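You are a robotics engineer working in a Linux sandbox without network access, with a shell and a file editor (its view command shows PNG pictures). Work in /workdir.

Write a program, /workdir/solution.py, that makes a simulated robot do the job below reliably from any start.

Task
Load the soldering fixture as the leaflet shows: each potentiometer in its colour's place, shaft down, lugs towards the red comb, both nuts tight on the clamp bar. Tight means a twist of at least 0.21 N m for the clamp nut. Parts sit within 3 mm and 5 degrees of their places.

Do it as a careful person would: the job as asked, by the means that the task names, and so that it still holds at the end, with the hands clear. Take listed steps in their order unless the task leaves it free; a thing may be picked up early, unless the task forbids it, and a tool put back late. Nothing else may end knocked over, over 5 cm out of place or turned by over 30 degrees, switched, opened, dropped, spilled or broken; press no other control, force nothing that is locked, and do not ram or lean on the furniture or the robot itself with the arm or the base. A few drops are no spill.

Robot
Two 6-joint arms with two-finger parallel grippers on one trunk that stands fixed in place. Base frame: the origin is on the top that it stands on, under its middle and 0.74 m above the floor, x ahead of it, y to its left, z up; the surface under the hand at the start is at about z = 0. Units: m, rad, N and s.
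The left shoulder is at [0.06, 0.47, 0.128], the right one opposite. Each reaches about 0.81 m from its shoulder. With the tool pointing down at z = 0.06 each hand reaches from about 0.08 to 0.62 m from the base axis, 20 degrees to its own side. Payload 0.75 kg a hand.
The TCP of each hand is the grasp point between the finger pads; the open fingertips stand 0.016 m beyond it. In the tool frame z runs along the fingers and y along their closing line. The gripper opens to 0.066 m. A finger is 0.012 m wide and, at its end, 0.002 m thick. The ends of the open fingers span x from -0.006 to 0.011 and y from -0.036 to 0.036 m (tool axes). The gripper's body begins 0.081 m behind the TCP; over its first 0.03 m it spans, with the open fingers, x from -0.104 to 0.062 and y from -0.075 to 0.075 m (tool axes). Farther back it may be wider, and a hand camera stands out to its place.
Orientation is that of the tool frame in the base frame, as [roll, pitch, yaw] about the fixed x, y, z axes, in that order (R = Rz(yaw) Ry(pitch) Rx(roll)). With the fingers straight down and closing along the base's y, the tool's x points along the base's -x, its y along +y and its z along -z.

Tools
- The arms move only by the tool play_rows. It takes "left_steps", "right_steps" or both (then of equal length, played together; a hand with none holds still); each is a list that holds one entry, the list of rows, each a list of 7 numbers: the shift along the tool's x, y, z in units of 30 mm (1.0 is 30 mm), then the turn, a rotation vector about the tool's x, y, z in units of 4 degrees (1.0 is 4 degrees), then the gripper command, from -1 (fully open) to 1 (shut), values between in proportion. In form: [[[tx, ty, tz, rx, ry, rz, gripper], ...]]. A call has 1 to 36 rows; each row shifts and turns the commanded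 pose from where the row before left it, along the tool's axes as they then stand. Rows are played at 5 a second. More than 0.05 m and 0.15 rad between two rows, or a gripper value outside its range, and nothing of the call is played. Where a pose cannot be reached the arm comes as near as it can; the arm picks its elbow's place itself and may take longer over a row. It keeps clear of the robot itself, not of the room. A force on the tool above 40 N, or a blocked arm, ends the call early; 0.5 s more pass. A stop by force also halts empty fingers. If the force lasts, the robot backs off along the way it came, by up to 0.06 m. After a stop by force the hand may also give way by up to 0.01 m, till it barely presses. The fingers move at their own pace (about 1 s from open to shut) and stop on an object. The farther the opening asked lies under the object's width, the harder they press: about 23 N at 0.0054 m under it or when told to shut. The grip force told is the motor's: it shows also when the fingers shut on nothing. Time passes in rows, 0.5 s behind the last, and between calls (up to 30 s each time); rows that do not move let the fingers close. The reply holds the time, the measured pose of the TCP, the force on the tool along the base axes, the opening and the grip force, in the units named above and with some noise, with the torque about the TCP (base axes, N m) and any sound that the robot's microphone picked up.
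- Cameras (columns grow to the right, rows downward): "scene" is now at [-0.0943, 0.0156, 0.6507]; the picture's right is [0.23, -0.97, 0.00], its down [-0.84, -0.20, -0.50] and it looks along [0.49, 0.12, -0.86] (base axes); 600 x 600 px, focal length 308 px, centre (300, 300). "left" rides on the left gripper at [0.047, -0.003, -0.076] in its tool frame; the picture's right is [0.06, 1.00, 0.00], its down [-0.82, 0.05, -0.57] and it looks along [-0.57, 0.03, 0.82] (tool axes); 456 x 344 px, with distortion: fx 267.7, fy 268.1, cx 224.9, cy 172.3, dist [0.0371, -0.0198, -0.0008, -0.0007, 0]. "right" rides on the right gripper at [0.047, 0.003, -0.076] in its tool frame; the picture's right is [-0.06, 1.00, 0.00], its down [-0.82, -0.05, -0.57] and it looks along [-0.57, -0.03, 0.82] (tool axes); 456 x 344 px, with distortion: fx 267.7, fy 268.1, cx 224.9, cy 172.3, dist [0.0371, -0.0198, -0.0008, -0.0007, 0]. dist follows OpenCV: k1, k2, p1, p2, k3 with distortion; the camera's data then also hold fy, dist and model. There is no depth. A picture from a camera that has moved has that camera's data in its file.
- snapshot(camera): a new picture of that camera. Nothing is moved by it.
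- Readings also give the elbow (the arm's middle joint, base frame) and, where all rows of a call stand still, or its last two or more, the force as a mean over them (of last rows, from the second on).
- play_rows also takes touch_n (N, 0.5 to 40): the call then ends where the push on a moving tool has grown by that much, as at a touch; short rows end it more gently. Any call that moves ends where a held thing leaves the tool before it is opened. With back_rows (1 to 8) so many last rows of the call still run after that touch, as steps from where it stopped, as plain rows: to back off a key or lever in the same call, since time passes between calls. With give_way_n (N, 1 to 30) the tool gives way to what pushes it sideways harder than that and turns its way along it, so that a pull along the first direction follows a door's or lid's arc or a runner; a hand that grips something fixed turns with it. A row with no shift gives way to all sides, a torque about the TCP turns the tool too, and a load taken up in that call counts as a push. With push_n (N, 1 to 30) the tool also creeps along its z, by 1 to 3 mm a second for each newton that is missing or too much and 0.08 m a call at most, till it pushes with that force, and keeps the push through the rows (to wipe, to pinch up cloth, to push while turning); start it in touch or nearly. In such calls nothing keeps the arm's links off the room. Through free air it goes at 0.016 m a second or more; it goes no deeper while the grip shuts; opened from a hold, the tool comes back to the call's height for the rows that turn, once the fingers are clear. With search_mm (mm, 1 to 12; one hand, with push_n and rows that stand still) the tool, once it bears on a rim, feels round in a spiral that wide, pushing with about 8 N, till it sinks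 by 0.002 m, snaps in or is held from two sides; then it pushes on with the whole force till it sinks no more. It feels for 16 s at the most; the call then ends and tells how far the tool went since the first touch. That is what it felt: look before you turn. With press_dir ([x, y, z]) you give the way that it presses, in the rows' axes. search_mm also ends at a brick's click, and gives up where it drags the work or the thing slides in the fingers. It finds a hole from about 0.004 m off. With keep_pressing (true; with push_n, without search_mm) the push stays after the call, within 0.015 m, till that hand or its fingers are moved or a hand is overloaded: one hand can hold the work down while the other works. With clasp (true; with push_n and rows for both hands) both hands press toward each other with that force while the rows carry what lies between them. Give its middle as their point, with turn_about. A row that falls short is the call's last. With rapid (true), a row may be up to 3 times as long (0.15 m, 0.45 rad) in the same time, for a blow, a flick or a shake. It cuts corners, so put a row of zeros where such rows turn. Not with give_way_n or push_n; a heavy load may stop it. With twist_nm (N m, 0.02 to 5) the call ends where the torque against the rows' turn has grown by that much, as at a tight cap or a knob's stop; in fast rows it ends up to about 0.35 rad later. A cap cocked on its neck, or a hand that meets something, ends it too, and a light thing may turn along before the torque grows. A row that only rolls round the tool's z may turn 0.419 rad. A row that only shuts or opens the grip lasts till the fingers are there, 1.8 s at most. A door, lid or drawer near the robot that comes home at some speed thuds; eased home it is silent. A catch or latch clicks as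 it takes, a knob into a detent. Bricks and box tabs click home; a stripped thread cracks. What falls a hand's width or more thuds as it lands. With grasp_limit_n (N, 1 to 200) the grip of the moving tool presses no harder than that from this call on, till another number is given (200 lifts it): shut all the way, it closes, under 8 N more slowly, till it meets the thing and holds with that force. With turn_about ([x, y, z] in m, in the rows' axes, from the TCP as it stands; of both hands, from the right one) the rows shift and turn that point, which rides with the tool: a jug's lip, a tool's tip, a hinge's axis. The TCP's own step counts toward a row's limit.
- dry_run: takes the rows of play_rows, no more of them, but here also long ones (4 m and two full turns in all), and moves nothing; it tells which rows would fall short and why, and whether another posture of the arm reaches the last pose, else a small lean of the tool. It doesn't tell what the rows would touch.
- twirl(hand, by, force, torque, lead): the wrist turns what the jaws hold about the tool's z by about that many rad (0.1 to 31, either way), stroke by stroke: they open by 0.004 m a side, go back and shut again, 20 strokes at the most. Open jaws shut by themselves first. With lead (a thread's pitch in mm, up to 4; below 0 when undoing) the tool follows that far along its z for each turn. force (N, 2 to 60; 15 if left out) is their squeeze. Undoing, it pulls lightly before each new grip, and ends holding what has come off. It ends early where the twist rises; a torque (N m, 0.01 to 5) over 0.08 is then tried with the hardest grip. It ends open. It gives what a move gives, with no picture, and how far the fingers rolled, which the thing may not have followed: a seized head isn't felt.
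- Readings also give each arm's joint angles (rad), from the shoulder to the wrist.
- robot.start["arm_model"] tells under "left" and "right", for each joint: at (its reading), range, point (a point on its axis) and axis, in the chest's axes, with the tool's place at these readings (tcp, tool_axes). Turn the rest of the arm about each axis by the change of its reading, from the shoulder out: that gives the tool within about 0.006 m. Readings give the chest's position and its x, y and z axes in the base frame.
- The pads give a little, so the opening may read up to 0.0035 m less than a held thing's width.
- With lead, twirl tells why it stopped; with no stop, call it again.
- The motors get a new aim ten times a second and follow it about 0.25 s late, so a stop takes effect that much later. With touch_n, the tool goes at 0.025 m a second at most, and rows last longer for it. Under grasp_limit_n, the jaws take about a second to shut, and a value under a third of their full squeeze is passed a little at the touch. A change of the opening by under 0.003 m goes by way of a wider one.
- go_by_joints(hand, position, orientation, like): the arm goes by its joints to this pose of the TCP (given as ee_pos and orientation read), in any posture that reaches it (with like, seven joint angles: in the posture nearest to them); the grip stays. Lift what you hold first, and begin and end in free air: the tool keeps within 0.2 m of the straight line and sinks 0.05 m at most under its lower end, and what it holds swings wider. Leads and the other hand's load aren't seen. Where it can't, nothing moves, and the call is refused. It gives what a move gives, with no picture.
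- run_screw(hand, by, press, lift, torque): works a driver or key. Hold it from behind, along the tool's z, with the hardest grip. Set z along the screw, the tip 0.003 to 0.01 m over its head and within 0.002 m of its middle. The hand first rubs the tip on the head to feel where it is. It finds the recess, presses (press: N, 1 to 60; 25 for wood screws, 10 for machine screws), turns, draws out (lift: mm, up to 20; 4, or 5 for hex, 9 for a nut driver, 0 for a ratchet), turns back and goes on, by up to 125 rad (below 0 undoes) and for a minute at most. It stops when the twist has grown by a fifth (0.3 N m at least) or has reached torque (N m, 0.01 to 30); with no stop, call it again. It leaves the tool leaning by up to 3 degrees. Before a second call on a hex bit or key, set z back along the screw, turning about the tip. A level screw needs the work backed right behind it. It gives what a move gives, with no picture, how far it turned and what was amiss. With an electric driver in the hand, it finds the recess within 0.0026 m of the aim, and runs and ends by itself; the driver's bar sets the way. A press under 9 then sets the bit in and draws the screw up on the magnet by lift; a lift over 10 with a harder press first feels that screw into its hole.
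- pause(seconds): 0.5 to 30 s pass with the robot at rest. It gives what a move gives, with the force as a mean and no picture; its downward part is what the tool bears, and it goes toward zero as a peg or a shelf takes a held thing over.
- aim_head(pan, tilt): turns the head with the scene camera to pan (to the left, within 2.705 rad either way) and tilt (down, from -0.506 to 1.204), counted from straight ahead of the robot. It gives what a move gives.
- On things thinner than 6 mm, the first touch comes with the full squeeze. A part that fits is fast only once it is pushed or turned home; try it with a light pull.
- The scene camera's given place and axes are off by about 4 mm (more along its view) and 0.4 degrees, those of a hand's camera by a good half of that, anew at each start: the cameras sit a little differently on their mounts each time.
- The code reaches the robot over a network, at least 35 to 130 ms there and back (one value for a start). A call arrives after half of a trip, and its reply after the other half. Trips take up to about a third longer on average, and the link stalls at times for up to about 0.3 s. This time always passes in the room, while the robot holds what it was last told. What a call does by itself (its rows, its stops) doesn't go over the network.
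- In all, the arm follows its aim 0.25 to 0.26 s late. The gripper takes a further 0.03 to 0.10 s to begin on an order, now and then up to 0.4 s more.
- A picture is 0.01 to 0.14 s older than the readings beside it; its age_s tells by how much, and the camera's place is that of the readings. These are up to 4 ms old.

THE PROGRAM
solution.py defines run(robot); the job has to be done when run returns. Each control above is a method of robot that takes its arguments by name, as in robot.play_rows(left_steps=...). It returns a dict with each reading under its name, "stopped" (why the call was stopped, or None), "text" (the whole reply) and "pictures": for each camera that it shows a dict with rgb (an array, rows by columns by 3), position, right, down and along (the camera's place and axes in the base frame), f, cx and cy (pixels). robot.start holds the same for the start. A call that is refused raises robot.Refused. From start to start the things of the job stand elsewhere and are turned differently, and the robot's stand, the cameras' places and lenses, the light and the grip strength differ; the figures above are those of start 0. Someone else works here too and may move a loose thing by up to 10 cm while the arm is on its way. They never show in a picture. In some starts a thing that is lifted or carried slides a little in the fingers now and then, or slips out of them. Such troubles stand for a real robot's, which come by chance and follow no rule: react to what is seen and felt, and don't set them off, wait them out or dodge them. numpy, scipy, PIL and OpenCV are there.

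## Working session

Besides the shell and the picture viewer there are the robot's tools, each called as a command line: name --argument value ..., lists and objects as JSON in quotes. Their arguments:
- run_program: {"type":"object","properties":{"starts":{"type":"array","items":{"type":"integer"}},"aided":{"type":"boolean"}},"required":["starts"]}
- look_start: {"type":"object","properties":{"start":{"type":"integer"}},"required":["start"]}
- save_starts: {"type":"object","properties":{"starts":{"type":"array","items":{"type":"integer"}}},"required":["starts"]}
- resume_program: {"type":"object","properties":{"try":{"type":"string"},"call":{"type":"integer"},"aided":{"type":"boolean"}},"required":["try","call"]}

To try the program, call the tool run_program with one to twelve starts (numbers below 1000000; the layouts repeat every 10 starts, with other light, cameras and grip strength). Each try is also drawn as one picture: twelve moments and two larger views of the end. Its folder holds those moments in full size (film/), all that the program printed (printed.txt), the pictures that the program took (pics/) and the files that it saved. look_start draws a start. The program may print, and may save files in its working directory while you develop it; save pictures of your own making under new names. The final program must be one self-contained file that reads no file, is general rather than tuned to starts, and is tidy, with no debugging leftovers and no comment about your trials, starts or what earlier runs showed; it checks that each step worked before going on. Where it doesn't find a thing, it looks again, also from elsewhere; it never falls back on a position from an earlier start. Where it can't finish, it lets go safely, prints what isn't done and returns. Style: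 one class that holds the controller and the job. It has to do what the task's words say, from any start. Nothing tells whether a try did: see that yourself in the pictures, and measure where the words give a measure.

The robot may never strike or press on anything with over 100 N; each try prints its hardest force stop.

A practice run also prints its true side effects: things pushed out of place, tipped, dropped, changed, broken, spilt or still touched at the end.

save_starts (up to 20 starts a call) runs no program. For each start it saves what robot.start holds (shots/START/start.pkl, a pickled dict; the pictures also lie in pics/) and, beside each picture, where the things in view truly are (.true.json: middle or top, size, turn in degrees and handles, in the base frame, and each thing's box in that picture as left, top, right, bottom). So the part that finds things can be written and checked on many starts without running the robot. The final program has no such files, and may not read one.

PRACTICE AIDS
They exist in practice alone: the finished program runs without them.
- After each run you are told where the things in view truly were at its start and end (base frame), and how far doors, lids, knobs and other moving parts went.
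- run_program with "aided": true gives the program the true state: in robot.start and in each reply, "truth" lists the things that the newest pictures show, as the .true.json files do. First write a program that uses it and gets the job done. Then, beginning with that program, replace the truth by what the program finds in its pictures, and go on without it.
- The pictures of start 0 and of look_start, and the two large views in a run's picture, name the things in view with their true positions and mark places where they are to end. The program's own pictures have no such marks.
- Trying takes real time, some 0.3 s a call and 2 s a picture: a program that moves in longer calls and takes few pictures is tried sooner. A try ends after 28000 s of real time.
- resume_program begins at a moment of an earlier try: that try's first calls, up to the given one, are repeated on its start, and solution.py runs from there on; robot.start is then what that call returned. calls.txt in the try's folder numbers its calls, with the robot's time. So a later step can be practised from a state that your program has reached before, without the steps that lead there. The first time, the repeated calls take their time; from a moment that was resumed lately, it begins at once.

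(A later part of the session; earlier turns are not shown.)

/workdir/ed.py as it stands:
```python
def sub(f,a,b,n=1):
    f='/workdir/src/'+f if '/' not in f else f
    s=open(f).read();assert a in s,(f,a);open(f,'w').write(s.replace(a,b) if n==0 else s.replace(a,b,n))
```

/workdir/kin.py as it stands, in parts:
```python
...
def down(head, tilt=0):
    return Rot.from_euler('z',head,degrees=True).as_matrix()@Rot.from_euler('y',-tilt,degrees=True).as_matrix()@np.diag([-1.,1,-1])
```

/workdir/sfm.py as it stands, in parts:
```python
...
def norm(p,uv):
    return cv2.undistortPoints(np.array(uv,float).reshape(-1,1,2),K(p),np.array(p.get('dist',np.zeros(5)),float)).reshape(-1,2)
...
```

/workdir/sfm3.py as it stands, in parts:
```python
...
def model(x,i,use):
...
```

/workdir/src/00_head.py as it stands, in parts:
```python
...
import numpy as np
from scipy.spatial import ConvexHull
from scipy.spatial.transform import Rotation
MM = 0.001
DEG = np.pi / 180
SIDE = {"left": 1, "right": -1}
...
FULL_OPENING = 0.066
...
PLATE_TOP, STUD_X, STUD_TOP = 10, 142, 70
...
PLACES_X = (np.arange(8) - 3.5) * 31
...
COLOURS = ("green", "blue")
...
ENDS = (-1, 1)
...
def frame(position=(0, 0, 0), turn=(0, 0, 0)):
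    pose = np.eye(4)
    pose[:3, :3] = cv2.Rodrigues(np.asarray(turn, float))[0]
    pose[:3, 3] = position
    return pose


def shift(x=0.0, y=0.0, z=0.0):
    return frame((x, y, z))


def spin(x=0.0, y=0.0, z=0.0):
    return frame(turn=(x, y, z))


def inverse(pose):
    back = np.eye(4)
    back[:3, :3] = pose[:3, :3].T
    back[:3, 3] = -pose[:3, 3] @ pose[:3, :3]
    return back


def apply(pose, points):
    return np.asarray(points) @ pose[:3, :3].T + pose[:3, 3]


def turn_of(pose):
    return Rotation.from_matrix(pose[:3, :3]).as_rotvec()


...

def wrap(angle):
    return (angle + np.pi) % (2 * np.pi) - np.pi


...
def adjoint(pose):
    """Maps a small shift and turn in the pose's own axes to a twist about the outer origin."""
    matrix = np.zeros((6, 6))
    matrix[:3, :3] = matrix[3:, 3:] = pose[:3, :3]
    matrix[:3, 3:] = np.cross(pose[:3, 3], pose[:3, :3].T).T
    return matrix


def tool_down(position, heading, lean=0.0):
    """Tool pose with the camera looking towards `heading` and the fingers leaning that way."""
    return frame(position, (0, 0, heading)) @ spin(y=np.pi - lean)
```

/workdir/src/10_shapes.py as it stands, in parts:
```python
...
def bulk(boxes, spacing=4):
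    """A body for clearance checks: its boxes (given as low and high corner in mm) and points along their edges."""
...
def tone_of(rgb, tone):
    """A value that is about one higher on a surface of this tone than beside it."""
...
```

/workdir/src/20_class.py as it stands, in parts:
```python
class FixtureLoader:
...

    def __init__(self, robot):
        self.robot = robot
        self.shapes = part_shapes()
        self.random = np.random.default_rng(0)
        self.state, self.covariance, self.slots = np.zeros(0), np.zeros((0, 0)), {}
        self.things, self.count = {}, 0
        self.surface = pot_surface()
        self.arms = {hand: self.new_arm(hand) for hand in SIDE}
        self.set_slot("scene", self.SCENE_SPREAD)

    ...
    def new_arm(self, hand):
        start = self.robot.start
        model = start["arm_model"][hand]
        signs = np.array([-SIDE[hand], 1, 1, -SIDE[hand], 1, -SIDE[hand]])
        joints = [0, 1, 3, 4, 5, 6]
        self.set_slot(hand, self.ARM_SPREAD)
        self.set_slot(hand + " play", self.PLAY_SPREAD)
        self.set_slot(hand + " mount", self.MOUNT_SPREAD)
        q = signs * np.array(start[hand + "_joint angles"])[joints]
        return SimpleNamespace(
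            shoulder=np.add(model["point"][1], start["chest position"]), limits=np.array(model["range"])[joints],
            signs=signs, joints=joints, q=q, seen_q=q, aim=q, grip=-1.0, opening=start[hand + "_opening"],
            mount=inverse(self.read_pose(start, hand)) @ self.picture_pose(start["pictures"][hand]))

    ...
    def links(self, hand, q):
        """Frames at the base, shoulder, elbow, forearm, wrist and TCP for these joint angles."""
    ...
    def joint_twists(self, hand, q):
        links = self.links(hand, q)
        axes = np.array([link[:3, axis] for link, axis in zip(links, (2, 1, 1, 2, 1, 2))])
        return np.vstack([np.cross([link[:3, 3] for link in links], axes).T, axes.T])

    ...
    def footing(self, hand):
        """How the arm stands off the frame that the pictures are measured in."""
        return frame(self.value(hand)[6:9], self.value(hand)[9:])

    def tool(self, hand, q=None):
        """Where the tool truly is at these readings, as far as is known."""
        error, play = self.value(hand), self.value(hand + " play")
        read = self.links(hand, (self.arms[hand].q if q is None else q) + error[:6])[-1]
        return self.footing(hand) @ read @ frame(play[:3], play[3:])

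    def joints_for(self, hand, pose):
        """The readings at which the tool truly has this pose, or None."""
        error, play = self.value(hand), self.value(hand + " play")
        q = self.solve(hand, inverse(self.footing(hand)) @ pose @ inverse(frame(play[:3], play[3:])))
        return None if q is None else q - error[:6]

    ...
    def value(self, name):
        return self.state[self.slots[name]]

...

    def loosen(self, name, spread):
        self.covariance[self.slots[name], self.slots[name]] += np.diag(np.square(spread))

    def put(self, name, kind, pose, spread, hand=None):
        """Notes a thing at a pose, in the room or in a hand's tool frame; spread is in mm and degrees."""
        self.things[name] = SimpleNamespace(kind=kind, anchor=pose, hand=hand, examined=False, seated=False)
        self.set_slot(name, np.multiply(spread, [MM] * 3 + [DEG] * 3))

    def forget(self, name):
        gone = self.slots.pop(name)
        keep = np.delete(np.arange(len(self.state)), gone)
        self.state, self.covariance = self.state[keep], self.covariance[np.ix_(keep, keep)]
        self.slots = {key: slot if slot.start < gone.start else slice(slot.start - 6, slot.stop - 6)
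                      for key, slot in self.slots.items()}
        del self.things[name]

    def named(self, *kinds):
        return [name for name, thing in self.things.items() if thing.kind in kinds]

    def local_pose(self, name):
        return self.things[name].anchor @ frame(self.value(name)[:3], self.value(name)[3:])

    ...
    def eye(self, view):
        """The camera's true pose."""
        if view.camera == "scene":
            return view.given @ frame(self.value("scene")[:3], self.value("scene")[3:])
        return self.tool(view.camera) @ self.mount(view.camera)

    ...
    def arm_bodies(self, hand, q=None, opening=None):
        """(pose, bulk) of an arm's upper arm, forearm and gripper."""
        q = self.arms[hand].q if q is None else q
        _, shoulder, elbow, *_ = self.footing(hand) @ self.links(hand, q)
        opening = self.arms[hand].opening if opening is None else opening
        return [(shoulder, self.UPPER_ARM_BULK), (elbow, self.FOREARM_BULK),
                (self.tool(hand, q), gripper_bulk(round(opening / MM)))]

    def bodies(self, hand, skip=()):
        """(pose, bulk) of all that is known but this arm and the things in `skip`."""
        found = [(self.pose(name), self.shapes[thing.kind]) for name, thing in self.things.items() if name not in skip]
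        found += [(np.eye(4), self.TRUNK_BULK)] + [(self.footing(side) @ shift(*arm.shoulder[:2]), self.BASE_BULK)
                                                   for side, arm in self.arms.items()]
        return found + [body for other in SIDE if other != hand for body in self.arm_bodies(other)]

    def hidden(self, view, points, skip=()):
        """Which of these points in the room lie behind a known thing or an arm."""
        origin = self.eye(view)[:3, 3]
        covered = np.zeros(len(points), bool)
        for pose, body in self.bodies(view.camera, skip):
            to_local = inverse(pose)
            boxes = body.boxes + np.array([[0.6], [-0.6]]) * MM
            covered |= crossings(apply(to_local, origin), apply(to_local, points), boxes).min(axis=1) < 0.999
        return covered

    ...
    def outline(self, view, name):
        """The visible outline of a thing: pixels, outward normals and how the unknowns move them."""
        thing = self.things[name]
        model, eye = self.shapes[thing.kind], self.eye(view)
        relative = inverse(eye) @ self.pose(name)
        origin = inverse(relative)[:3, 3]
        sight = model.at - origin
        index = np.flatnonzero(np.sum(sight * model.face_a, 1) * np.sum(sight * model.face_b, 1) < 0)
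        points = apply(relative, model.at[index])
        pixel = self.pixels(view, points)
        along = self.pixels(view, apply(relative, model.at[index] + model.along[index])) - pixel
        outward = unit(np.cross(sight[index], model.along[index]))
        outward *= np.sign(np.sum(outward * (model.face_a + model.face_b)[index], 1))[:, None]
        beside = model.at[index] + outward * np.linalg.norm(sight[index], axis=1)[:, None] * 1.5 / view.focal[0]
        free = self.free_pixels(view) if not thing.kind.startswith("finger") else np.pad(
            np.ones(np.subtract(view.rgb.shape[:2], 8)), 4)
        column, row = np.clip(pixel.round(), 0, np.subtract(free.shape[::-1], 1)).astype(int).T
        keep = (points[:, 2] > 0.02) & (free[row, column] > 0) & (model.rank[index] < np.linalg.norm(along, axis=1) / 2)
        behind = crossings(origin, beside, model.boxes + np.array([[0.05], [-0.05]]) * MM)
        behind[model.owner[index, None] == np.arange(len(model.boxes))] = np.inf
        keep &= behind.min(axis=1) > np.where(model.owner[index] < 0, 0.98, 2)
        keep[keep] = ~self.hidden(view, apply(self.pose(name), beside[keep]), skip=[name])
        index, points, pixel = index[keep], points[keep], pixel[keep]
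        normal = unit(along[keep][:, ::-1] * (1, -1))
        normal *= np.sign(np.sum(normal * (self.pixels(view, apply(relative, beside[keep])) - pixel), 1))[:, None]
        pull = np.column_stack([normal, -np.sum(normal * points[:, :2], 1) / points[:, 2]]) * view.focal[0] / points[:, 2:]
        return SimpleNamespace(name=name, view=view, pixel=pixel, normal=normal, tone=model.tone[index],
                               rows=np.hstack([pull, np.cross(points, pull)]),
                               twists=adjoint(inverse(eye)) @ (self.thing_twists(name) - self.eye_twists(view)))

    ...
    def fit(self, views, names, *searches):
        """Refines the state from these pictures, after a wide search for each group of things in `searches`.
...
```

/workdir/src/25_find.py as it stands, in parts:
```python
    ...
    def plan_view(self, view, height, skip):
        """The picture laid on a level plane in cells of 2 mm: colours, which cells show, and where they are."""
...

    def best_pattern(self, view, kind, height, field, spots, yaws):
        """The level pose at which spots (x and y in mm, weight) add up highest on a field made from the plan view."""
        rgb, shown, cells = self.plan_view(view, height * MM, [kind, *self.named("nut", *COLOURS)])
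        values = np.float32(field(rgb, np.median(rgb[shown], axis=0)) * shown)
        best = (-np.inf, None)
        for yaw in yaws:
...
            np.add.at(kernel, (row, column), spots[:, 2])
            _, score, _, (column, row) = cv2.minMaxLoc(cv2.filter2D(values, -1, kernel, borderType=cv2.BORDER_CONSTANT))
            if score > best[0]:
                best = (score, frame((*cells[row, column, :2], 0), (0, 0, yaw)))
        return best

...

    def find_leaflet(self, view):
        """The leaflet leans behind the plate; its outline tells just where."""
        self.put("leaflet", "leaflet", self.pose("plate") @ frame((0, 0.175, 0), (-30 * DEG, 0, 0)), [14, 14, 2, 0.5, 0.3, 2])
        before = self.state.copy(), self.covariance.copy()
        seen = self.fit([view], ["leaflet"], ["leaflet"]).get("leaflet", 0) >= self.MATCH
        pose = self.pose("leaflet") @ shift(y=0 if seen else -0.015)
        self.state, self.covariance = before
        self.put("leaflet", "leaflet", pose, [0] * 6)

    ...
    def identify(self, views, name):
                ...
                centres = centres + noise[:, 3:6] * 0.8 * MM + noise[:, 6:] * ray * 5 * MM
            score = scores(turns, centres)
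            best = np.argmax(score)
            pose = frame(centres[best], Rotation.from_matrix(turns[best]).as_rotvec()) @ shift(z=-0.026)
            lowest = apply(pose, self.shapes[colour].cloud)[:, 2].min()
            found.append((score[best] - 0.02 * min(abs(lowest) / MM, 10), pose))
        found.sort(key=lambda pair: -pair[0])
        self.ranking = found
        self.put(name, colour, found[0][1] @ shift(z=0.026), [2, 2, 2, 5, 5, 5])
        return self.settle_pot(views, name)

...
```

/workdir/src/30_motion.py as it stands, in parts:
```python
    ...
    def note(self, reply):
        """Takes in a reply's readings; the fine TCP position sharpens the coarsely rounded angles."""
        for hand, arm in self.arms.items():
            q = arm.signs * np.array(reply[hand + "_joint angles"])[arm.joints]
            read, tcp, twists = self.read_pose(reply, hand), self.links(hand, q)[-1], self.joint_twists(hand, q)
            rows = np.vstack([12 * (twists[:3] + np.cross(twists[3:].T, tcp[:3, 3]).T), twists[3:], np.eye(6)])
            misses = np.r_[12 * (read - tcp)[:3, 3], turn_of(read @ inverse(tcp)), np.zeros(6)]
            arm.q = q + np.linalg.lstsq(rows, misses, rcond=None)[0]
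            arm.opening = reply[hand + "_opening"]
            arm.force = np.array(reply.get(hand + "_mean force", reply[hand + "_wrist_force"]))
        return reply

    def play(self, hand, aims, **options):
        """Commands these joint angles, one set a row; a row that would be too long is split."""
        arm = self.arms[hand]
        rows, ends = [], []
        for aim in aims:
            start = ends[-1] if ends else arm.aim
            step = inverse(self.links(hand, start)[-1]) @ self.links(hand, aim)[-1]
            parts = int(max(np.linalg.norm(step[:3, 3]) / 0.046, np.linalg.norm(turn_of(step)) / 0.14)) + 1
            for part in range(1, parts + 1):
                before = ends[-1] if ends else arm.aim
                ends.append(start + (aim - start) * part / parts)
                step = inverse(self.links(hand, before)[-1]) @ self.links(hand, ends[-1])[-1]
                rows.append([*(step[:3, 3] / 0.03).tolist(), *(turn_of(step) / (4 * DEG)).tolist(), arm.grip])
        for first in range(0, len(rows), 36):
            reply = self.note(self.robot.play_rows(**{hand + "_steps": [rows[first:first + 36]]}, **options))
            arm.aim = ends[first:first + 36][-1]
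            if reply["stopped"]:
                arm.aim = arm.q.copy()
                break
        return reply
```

```bash
cd /workdir && python - <<'E'
from ed import *
# ---- head / shapes
sub('00_head.py','from scipy.spatial import ConvexHull','from scipy.sparse.csgraph import dijkstra\nfrom scipy.spatial import ConvexHull')
sub('00_head.py','''def wrap(angle):''','''def lean_of(pose):
    """How far a tool pose is from pointing straight down."""
    return np.arccos(np.clip(-pose[2, 2], -1, 1))


def twist_of(pose):
    return np.r_[pose[:3, 3], turn_of(pose)]


def in_units(spread):
    """Three lengths in mm and three angles in degrees, in m and rad."""
    return np.multiply(spread, [MM] * 3 + [DEG] * 3)


def ramp(rows):
    """Shares of a move, row by row, with a gentle start and end."""
    count = np.arange(int(np.ceil(rows)) + (2 if rows > 1 else 0) or 1)
    steps = np.minimum(np.minimum(count, count[::-1]) + 1, 3)
    return np.cumsum(steps) / steps.sum()


def wrap(angle):''')
s=open('src/10_shapes.py').read()
s+='''
def least_distance(points, boxes):
    """Between points and boxes that are given along matching axes; below zero inside."""
    outside = np.maximum(boxes[..., 0, :] - points, points - boxes[..., 1, :])
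    deepest = outside.max(axis=-1)
    return np.where(deepest > 0, np.linalg.norm(np.maximum(outside, 0), axis=-1), deepest)


def merged(bodies):
    """Many (pose, bulk) as one cloud and one list of boxes, for `distance`."""
    return SimpleNamespace(cloud=np.vstack([apply(pose, body.cloud) for pose, body in bodies]),
                           to_local=np.array([inverse(pose)[:3] for pose, body in bodies for _ in body.boxes]),
                           boxes=np.vstack([body.boxes for _, body in bodies]))


def distance(pose, body, others, limit=0.03):
    """The gap between a bulk at a pose and merged bodies, up to a limit."""
    low, high = body.boxes[:, 0].min(axis=0), body.boxes[:, 1].max(axis=0)
    points = apply(inverse(pose), others.cloud)
    points = points[np.all((points > low - limit) & (points < high + limit), axis=1)]
    centre = others.to_local @ pose @ np.r_[(low + high) / 2, 1]
    near = least_distance(centre, others.boxes) < np.linalg.norm(high - low) / 2 + limit
    relative = others.to_local[near] @ pose
    own = body.cloud @ relative[:, :, :3].transpose(0, 2, 1) + relative[:, None, :, 3]
    return min(least_distance(points[:, None], body.boxes).min(initial=limit),
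               least_distance(own, others.boxes[near, None]).min(initial=limit))

'''
open('src/10_shapes.py','w').write(s)
# ---- class
sub('20_class.py','''
    def __init__(self, robot):''','''    UNKNOWN_POT_BULK = bulk([((-17, -17, 0), (17, 17, 34))])
    WALLS_BULK = bulk([((-900, -900, 0), (-460, 900, 900)), ((-900, 375, 0), (900, 900, 900))], 2000)
    CLUTTER_BULK = bulk([((-460, 215, 0), (-335, 375, 50)), ((-345, 300, 0), (-225, 375, 50)), ((240, 305, 0), (350, 375, 50)),
                         ((335, 215, 0), (580, 375, 50)), ((450, -170, 0), (900, 200, 55)), ((580, 195, 0), (900, 375, 70)),
                         ((580, 230, 0), (900, 375, 270))], 15)

    RISING_LAG = np.array([-4, 3, -3, -1.5, -4, -3]) * 1e-3
    FALLING_LAG = np.array([2.5, 0, 16, 4, 6.5, 3.5]) * 1e-3
    POSTURES = np.array([(-2.2, 2.2), (-1.2, 1.12), (0.55, 2.95), (-2.0, 2.0), (0.3, 2.08), (-2.85, 2.85)])

    def __init__(self, robot):''')
sub('20_class.py''','''shoulder=np.add(model["point"][1], start["chest position"]), limits=np.array(model["range"])[joints],
            signs=signs, joints=joints, q=q, seen_q=q, aim=q, grip=-1.0, opening=start[hand + "_opening"],''','''shoulder=np.add(model["point"][1], start["chest position"]), signs=signs, joints=joints,
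            q=q, seen_q=q, aim=q, aim_known=False, rising=np.ones(6, bool), learnt=np.zeros((2, 6)),
            grip=-1.0, opening=start[hand + "_opening"],''')
sub('20_class.py','''    def loosen(self, name, spread):
        self.covariance[self.slots[name], self.slots[name]] += np.diag(np.square(spread))''','''    def loosen(self, name, spread, about=None):
        """Adds uncertainty; for a thing it may be given in the axes of a frame that rides on it."""
        root = np.diag(spread) if about is None else adjoint(about) * spread
        self.covariance[self.slots[name], self.slots[name]] += root @ root.T''')
sub('20_class.py','np.multiply(spread, [MM] * 3 + [DEG] * 3))','in_units(spread))')
sub('20_class.py','''        found = [(self.pose(name), self.shapes[thing.kind]) for name, thing in self.things.items() if name not in skip]''','''        found = [(self.pose(name), self.UNKNOWN_POT_BULK if thing.kind in COLOURS and not thing.examined
                  else self.shapes[thing.kind]) for name, thing in self.things.items() if name not in skip]''')
sub('20_class.py','''    def hidden(self, view, points, skip=()):
        """Which of these points in the room lie behind a known thing or an arm."""
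        origin = self.eye(view)[:3, 3]
        covered = np.zeros(len(points), bool)
        for pose, body in self.bodies(view.camera, skip):''','''    def hidden(self, camera, origin, points, skip=()):
        """Which of these points in the room lie behind a known thing or an arm."""
        covered = np.zeros(len(points), bool)
        for pose, body in self.bodies(camera, skip):''')
sub('20_class.py','self.hidden(view, apply','self.hidden(view.camera, eye[:3, 3], apply')
sub('20_class.py','self.footing(hand) @ self.links(hand, q)\n','self.footing(hand) @ self.links(hand, q + self.value(hand)[:6])\n')
# ---- finding
s=open('src/25_find.py').read()
a=s.index('    def best_pattern');b=s.index('    def find_leaflet')
s=s[:a]+'''    def pattern(self, kind, rgb, table):
        """Spots on a block (x and y in mm, weight) and a field over the plan view on which they add up where it lies."""
        if kind == "nest":
            dark = tone_of(rgb, "dark")
            spots = [(x, 0, 1 / 14) for x in (-STUD_X, *PLACES_X[:-1], STUD_X)]
            spots += [(x + s * 8.8, -11.5, 1 / 45) for x in PLACES_X for s in ENDS]
            return np.array(spots), np.clip(5 * (cv2.GaussianBlur(dark, (0, 0), 0.8) - cv2.GaussianBlur(dark, (0, 0), 2.5)), -0.5, 1)
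        low, high = self.shapes[kind].boxes[0] / MM
        x, y = np.meshgrid(np.arange(low[0] - 13, high[0] + 14, 2), np.arange(low[1] - 13, high[1] + 14, 2))
        outside = np.maximum.reduce([low[0] - x, x - high[0], low[1] - y, y - high[1]])
        weights = (outside < 0) / np.sum(outside < 0) - (outside > 4) / np.sum(outside > 4)
        tone = {"plate": "dark", "rack": "wood", "comb": "red", "clamp": "orange"}[kind]
        field = 1.3 * (tone_of(rgb, tone) - tone_of(table, tone))
        if kind == "clamp":
            field -= 2 * np.maximum(tone_of(rgb, "red") - 0.6, 0)
        if kind == "comb":
            field -= np.maximum(tone_of(rgb, "green") + 0.6, 0)
        return np.column_stack([x.ravel(), y.ravel(), weights.ravel()]), np.clip(field, 0, 1)

    def best_pattern(self, view, kind, yaws, favoured=None):
        """The score and level pose at which a block's pattern fits best; a favoured place wins a tie."""
        height = self.shapes[kind].boxes[0, 1, 2] * (1 if kind == "nest" else 0.8)
        rgb, shown, cells = self.plan_view(view, height, [kind, *self.named("nut", *COLOURS)])
        spots, field = self.pattern(kind, rgb, np.median(rgb[shown], axis=0))
        bonus = 0 if favoured is None else 0.04 * (np.linalg.norm(cells[..., :2] - favoured[:2], axis=2) < 4 * MM)
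        best = (-np.inf, None)
        for yaw in yaws:
            kernel = np.zeros((221, 221), np.float32)
            column, row = (apply(spin(z=yaw), spots * (0.5, 0.5, 0))[:, :2] + 110).round().astype(int).T
            np.add.at(kernel, (row, column), spots[:, 2])
            scores = cv2.filter2D(np.float32(field * shown), -1, kernel, borderType=cv2.BORDER_CONSTANT) + bonus
            _, score, _, (column, row) = cv2.minMaxLoc(scores)
            if score > best[0]:
                best = (score, frame((*cells[row, column, :2], 0), (0, 0, yaw)))
        return best

    def find_block(self, view, kind):
        """Looks for the plate, the rack or a bar anywhere in the picture and notes it if its outline fits there."""
        yaws = {"plate": np.arange(-130, -50, 2), "nest": np.arange(0, 360, 1.5)}.get(kind, np.arange(-90, 90, 2.5))
        score, pose = self.best_pattern(view, kind, yaws * DEG)
        self.put(kind, kind, pose, [4, 4, 0.05, 0.05, 0.05, 1.2])
        if score < 0.25 or self.fit([view], [kind], [kind]).get(kind, 0) < self.MATCH:
            self.forget(kind)
        return kind in self.things

'''+s[b:]
a=s.index('        self.put(name, colour, found[0][1] @ shift(z=0.026)')
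s=s[:a]+'''        return self.settle_pot(views, name, found[0][1])

    def settle_pot(self, views, name, guess):
        """Sharpens a potentiometer's pose, and sets it square if it rests flat on the table."""
        colour = self.things[name].kind
        self.put(name, colour, guess, [0] * 6)
        self.loosen(name, in_units([3, 3, 3, 5, 5, 5]), shift(z=0.026))
        before = self.state.copy(), self.covariance.copy()
        if self.fit(views, [name]).get(name, 0) >= self.MATCH:
            pose = self.pose(name)
            axis = np.argmax(np.abs(pose[2, :3]))
            up = pose[:3, axis] * np.sign(pose[2, axis])
            centre = apply(pose, (0, 0, 0.026))
            square = shift(*centre) @ frame(turn=np.cross(up, (0, 0, 1))) @ shift(*-centre) @ pose
            lowest = apply(square, self.shapes[colour].cloud)[:, 2].min()
            apart = distance(shift(z=-lowest) @ square, self.shapes[colour], merged(self.bodies(views[-1].camera, [name])))
            if up[2] < np.cos(9 * DEG) or abs(lowest) > 6 * MM or apart < 1.5 * MM:
                self.things[name].examined = True
                return True
            self.state, self.covariance = before
            level = np.arange(3) != axis
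            self.put(name, colour, shift(z=-lowest) @ square, np.r_[np.where(level, 2, 0.1), np.where(level, 0.2, 3)])
            self.things[name].examined = self.fit(views, [name]).get(name, 0) >= self.MATCH
        if not self.things[name].examined:
            self.put(name, colour, shift(*apply(guess, (0, 0, 0.026))[:2]), [6, 6, 6, 1, 1, 1])
        return self.things[name].examined

'''
open('src/25_find.py','w').write(s)
sub('30_motion.py','''            arm.force = np.array(reply.get(hand + "_mean force", reply[hand + "_wrist_force"]))\n''','')
sub('30_motion.py','def play(self, hand, aims, **options):','def play(self, hand, aims):')
sub('30_motion.py','''            reply = self.note(self.robot.play_rows(**{hand + "_steps": [rows[first:first + 36]]}, **options))
            arm.aim = ends[first:first + 36][-1]
            if reply["stopped"]:
                arm.aim = arm.q.copy()
                break
        return reply
''','''            reply = self.note(self.robot.play_rows(**{hand + "_steps": [rows[first:first + 36]]}))
            arm.aim = ends[first:first + 36][-1]
            if reply["stopped"]:
                arm.aim, arm.aim_known = arm.q.copy(), False
                raise RuntimeError(f"the {hand} arm stopped: {reply['stopped']}")

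    def regain_aim(self, hand):
        """Gives the arm an aim that is known exactly, about where it is; for free air."""
        arm = self.arms[hand]
        arm.aim = arm.q - (self.lag(hand, arm.q, True) + self.lag(hand, arm.q, False)) / 2
        pose = self.links(hand, arm.aim)[-1]
        readings = np.zeros(7)
        readings[arm.joints] = arm.signs * arm.aim
        self.note(self.robot.go_by_joints(hand=hand, position=pose[:3, 3].tolist(), like=readings.tolist(),
                                          orientation=Rotation.from_matrix(pose[:3, :3]).as_euler("xyz").tolist()))
        arm.aim_known = True

    def lag(self, hand, q, rising):
        """How far each joint comes to rest off its aim, by the way that it came; the shoulder's grows with its load."""
        _, shoulder, elbow, _, wrist, tcp = self.links(hand, np.r_[0, q[1:]])
        lever = np.dot((0.3, 0.45, 0.25), [link[0, 3] - shoulder[0, 3] for link in (elbow, wrist, tcp)])
        falling = self.FALLING_LAG + (0, 0.115 * max(lever, 0.08), 0, 0, 0, 0)
        learnt = self.arms[hand].learnt
        return np.where(rising, self.RISING_LAG + learnt[1], falling + learnt[0])

    def slack(self, hand):
        """How far each joint's aim has to go before the joint turns back."""
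        return np.maximum(self.lag(hand, self.arms[hand].q, False) - self.lag(hand, self.arms[hand].q, True), 2e-3)

    def glide(self, hand, path, touching=False):
        """Drives the joints along a path of one set of angles a row, and learns their lag unless they may touch."""
        arm = self.arms[hand]
        q, aim, rising, slack = arm.q, arm.aim, arm.rising, self.slack(hand)
        aims, moved, reversed_once = [], np.zeros(6, bool), np.zeros(6, bool)
        for goal in path:
            moving = np.abs(goal - q) > np.where((goal > q) == rising, 1e-4, 0.05 * slack)
            turning = moving & ((goal > q) != rising)
            rising = rising ^ turning
            if turning.any():
                aim = np.where(turning, q - self.lag(hand, q, rising), aim)
                aims.append(aim)
            q = np.where(moving, goal, q)
            aim = np.where(moving, q - self.lag(hand, q, rising), aim)
            aims.append(aim)
            moved, reversed_once = moved | moving, reversed_once | turning
        arm.rising = rising
        self.play(hand, aims)
        if not touching:
            surprise = np.clip(moved * (arm.q - arm.aim - self.lag(hand, arm.q, rising)), -0.02, 0.02)
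            shared = np.where(reversed_once, 0.3, 0.7)
            arm.learnt = arm.learnt + surprise * np.array([np.where(rising, shared, 1), np.where(rising, 1, shared)])

    def line(self, hand, pose, pace=0.012, touching=False):
        """Moves the tool straight to a pose nearby."""
        start = self.tool(hand)
        step, turn = (pose - start)[:3, 3], turn_of(inverse(start) @ pose)
        rows = max(np.linalg.norm(step), 0.15 * np.linalg.norm(turn)) / pace
        path = [self.joints_for(hand, shift(*share * step) @ start @ frame(turn=share * turn)) for share in ramp(rows)]
        if any(q is None for q in path):
            raise RuntimeError(f"the {hand} hand cannot reach along a line")
        self.glide(hand, path, touching)

    def grip(self, hand, opening):
        """Opens the fingers so far, or shuts them for an opening of zero."""
        arm = self.arms[hand]
        arm.grip = 1 - 2 * opening / FULL_OPENING
        self.play(hand, [arm.aim])

    def rates(self, hand, key):
        """How each joint moves a frame that rides on the tool, in that frame's axes."""
        to_key = inverse(self.tool(hand) @ key) @ self.footing(hand)
        return adjoint(to_key) @ self.joint_twists(hand, self.arms[hand].q + self.value(hand)[:6])

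    def correction(self, hand, key, goal, tolerance, spare=()):
        """Joint steps that bring a frame on the tool to a goal. A joint stays if moving it would blur more than
        it mends, as after a turn back; the spare joints count as exact."""
        arm, slack, scale = self.arms[hand], self.slack(hand), in_units(tolerance)
        rows = self.rates(hand, key) / scale[:, None]
        wanted = twist_of(inverse(self.tool(hand) @ key) @ goal) / scale
        options = []
        for used in map(np.array, product(*[(True,) if joint in spare else (False, True) for joint in range(6)])):
            step = np.zeros(6)
            step[used] = np.linalg.lstsq(rows[:, used], wanted, rcond=None)[0]
            used[list(spare)] = False
            blur = used * np.where((step > 0) == arm.rising, 3e-4, 0.1 * slack)
            options.append((np.sum((wanted - rows @ step) ** 2) + np.sum((rows * blur) ** 2) + used.any(), step))
        return min(options, key=lambda option: option[0])[1]

    def settle(self, hand, key, goal, tolerance):
        """Nudges the joints till a frame on the tool is about at a goal."""
        for _ in range(4):
            step = self.correction(hand, key, goal, tolerance)
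            if not step.any():
                break
            self.glide(hand, [self.arms[hand].q + step])
''')
open('src/35_plan.py','w').write('''    # ------------------------------------------------------------------ keeping clear

    def reach(self, hand, pose):
        """Joint angles for this tool pose, or None if there are none that work well."""
        q = self.joints_for(hand, pose)
        return q if q is not None and np.all((self.POSTURES[:, 0] < q) & (q < self.POSTURES[:, 1])) else None

    def load_of(self, hand):
        return next((name for name, thing in self.things.items() if thing.hand == hand), None)

    def room(self, hand, skip=()):
        """What this arm must not meet: the walls alone, and everything."""
        bench = self.pose("plate") if "plate" in self.things else shift(z=-2)
        walls = [(bench, self.WALLS_BULK)]
        return merged(walls), merged(walls + [(bench, self.CLUTTER_BULK)] + self.bodies(hand, [self.load_of(hand), *skip]))

    def gaps(self, hand, q, room, opening, load=None):
        """How clear the arm's links and the hand with its load are of the room, and how high the hand is."""
        upper_arm, forearm, gripper = self.arm_bodies(hand, q, opening)
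        carried = [gripper] + ([(gripper[0] @ self.local_pose(load), self.shapes[self.things[load].kind])] if load else [])
        return np.array([min(distance(*upper_arm, room[0]), distance(*forearm, room[1])),
                         min(distance(*body, room[1]) for body in carried),
                         min(apply(pose, body.cloud)[:, 2].min() for pose, body in carried)])

    def rows_between(self, hand, start, goal):
        """How many rows a move by the joints takes."""
        step = inverse(self.links(hand, start)[-1]) @ self.links(hand, goal)[-1]
        return max(np.linalg.norm(step[:3, 3]) / 0.04, np.linalg.norm(turn_of(step)) / 0.125, np.abs(goal - start).max() / 0.135)

    def waypoints(self, hand, start, goal):
        """Places to pass through: above both ends, farther in and out, and in the open between them."""
        found = []
        for q, out, up in product((start, goal), (0, 0.05, 0.12, -0.06, -0.14), (0.025, 0.07, 0.15)):
            found.append(self.reach(hand, shift(out * np.cos(q[0]), out * np.sin(q[0]), up) @ self.tool(hand, q)))
        for share, radius, height in product((0, 0.5, 1), (0.3, 0.42), (0.15, 0.27)):
            base = start[0] + share * (goal[0] - start[0])
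            place = (*self.arms[hand].shoulder[:2] + radius * np.array([np.cos(base), np.sin(base)]), height)
            if (q := self.reach(hand, tool_down(place, base))) is not None:
                found += [np.r_[q[:5], roll] for roll in {0: [start[5]], 1: [goal[5]]}.get(share, [start[5], goal[5]])]
        return [q for q in found if q is not None]

    def route(self, hand, goal, opening, margin):
        """The quickest chain of joint moves to a goal that keeps a margin (less near its ends), or None."""
        start, room, load = self.arms[hand].q, self.room(hand), self.load_of(hand)
        ends = [(self.tool(hand, q)[:3, 3], self.gaps(hand, q, room, opening, load)) for q in (start, goal)]

        def clear(q):
            place = self.tool(hand, q)[:3, 3]
            need = np.min([gaps - MM + 12 * margin * np.linalg.norm(place - end) * np.array([0.3, 1, 3]) for end, gaps in ends]
                          + [(margin, margin, 0.036 + margin)], axis=0)
            return np.all(self.gaps(hand, q, room, opening, load) >= need)

        def passable(a, b):
            count = int(self.rows_between(hand, a, b) * 2.5) + 3
            shares = sorted((np.arange(count) + 0.5) / count, key=lambda share: share * count * 0.618 % 1)
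            return all(clear(a + (b - a) * share) for share in [0.03, 0.97, *shares])

        if passable(start, goal):
            return [start, goal]
        nodes = [start, goal, *filter(clear, self.waypoints(hand, start, goal))]
        costs = np.array([[self.rows_between(hand, a, b) + 3 for b in nodes] for a in nodes])
        costs[0, 1], passed = np.inf, set()
        while (before := dijkstra(costs, indices=0, return_predecessors=True)[1])[1] >= 0:
            chain = [1]
            while chain[0]:
                chain.insert(0, before[chain[0]])
            for edge in set(zip(chain, chain[1:])) - passed:
                if not passable(nodes[edge[0]], nodes[edge[1]]):
                    costs[edge] = costs[edge[::-1]] = np.inf
                    break
                passed.add(edge)
            else:
                return [nodes[index] for index in chain]
        return None

    def travel(self, hand, pose, opening=None):
        """Brings the tool to a pose by a clear way; an empty hand may change its opening meanwhile."""
        arm = self.arms[hand]
        if not arm.aim_known:
            self.regain_aim(hand)
        goal = self.joints_for(hand, pose)
        widest = max(arm.opening, opening or 0)
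        chains = (self.route(hand, goal, widest, margin) for margin in (0.018, 0.009, 0.004) if goal is not None)
        if not (chain := next(filter(None, chains), None)):
            raise RuntimeError(f"the {hand} arm has no clear way")
        if opening:
            arm.grip = 1 - 2 * opening / FULL_OPENING
        self.glide(hand, [a + (b - a) * share for a, b in zip(chain, chain[1:])
                          for share in ramp(max(self.rows_between(hand, a, b), 1.1))])
        if opening and abs(arm.opening - opening) > 1.5 * MM:
            self.grip(hand, opening)

    def park(self, hand):
        """Takes an arm to its side, out of the other's way and the head's view."""
        pose = tool_down((0.33, 0.42 * SIDE[hand], 0.28), 0)
        if np.abs(twist_of(inverse(self.tool(hand)) @ pose) / in_units([40, 40, 40, 20, 20, 20])).max() > 1:
            self.travel(hand, pose)

''')
E
python t3.py | cut -c1-200
```

```text
0 5.1 [296.48 130.16] -89.9 leaf [ -1.69 184.82  -1.29] [-30.33  -0.31  -0.96] ne5/-0 cl6/0 co5/180 gr9 gr12 bl13 gr12 bl6 bl11 gr12 bl10 nu5 nu3 []
1 4.9 [299.68 185.5 ] -89.9 leaf [ -5.14 177.77   0.18] [-30.07  -0.18   1.37] ne3/1 cl4/1 co4/1 gr5 gr1 bl8 gr10 bl1 bl9 gr6 bl5 nu4 nu4 []
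2 5.1 [298.42 130.14] -89.7 leaf [ -3.97 182.99  -0.95] [-30.13  -0.23   0.53] ne1/0 cl1/0 co2/-179 gr4 gr5 bl12 gr15 bl10 bl8 gr3 bl12 nu1 nu1 []
3 5.2 [300.51 133.73] -89.8 leaf [-10.41 172.38   1.65] [-30.14  -0.18   0.36] ne3/-0 cl2/0 co3/0 gr9 gr10 bl3 gr11 bl4 bl5 gr6 bl11 nu5 nu5 []
4 5.2 [349.57 139.57] -89.8 leaf [ -2.98 186.14  -2.  ] [-30.18  -0.1   -0.6 ] ne8/1 cl8/1 co8/1 gr22 gr13 bl13 gr13 bl11 bl8 gr5 bl14 nu9 nu8 []
5 5.4 [347.6  127.93] -89.7 leaf [-14.74 179.25   0.92] [-30.09  -0.04  -0.47] ne5/1 cl5/-179 co6/0 gr13 gr8 bl11 gr17 bl4 bl17 gr4 bl3 nu6 nu3 []
6 5.2 [349.63 133.58] -90.0 leaf [  1.35 162.36   3.59] [-29.95   0.     2.14] ne4/0 cl3/0 co3/0 gr8 gr10 bl6 gr8 bl2 bl10 gr10 bl9 nu4 nu4 []
7 5.7 [358.05 181.38] -90.0 leaf [ -2.64 176.94   2.05] [-30.    -0.14   0.42] ne5/-0 cl5/0 co6/0 gr10 gr6 bl3 gr13 bl3 bl12 gr9 bl8 nu5 nu5 []
8 5.5 [297.77 126.52] -90.1 leaf [ -1.57 185.21  -1.34] [-30.18  -0.34  -0.94] ne6/-1 cl6/0 co6/-180 gr8 gr17 bl18 gr15 bl17 bl10 gr8 bl6 nu4 nu5 []
9 5.2 [347.1  122.22] -89.6 leaf [ -6.43 185.51  -1.88] [-30.22  -0.49  -0.65] ne11/0 cl11/0 co12/-0 gr21 gr21 bl15 gr13 bl9 bl18 gr14 bl10 nu10 nu10 []
```

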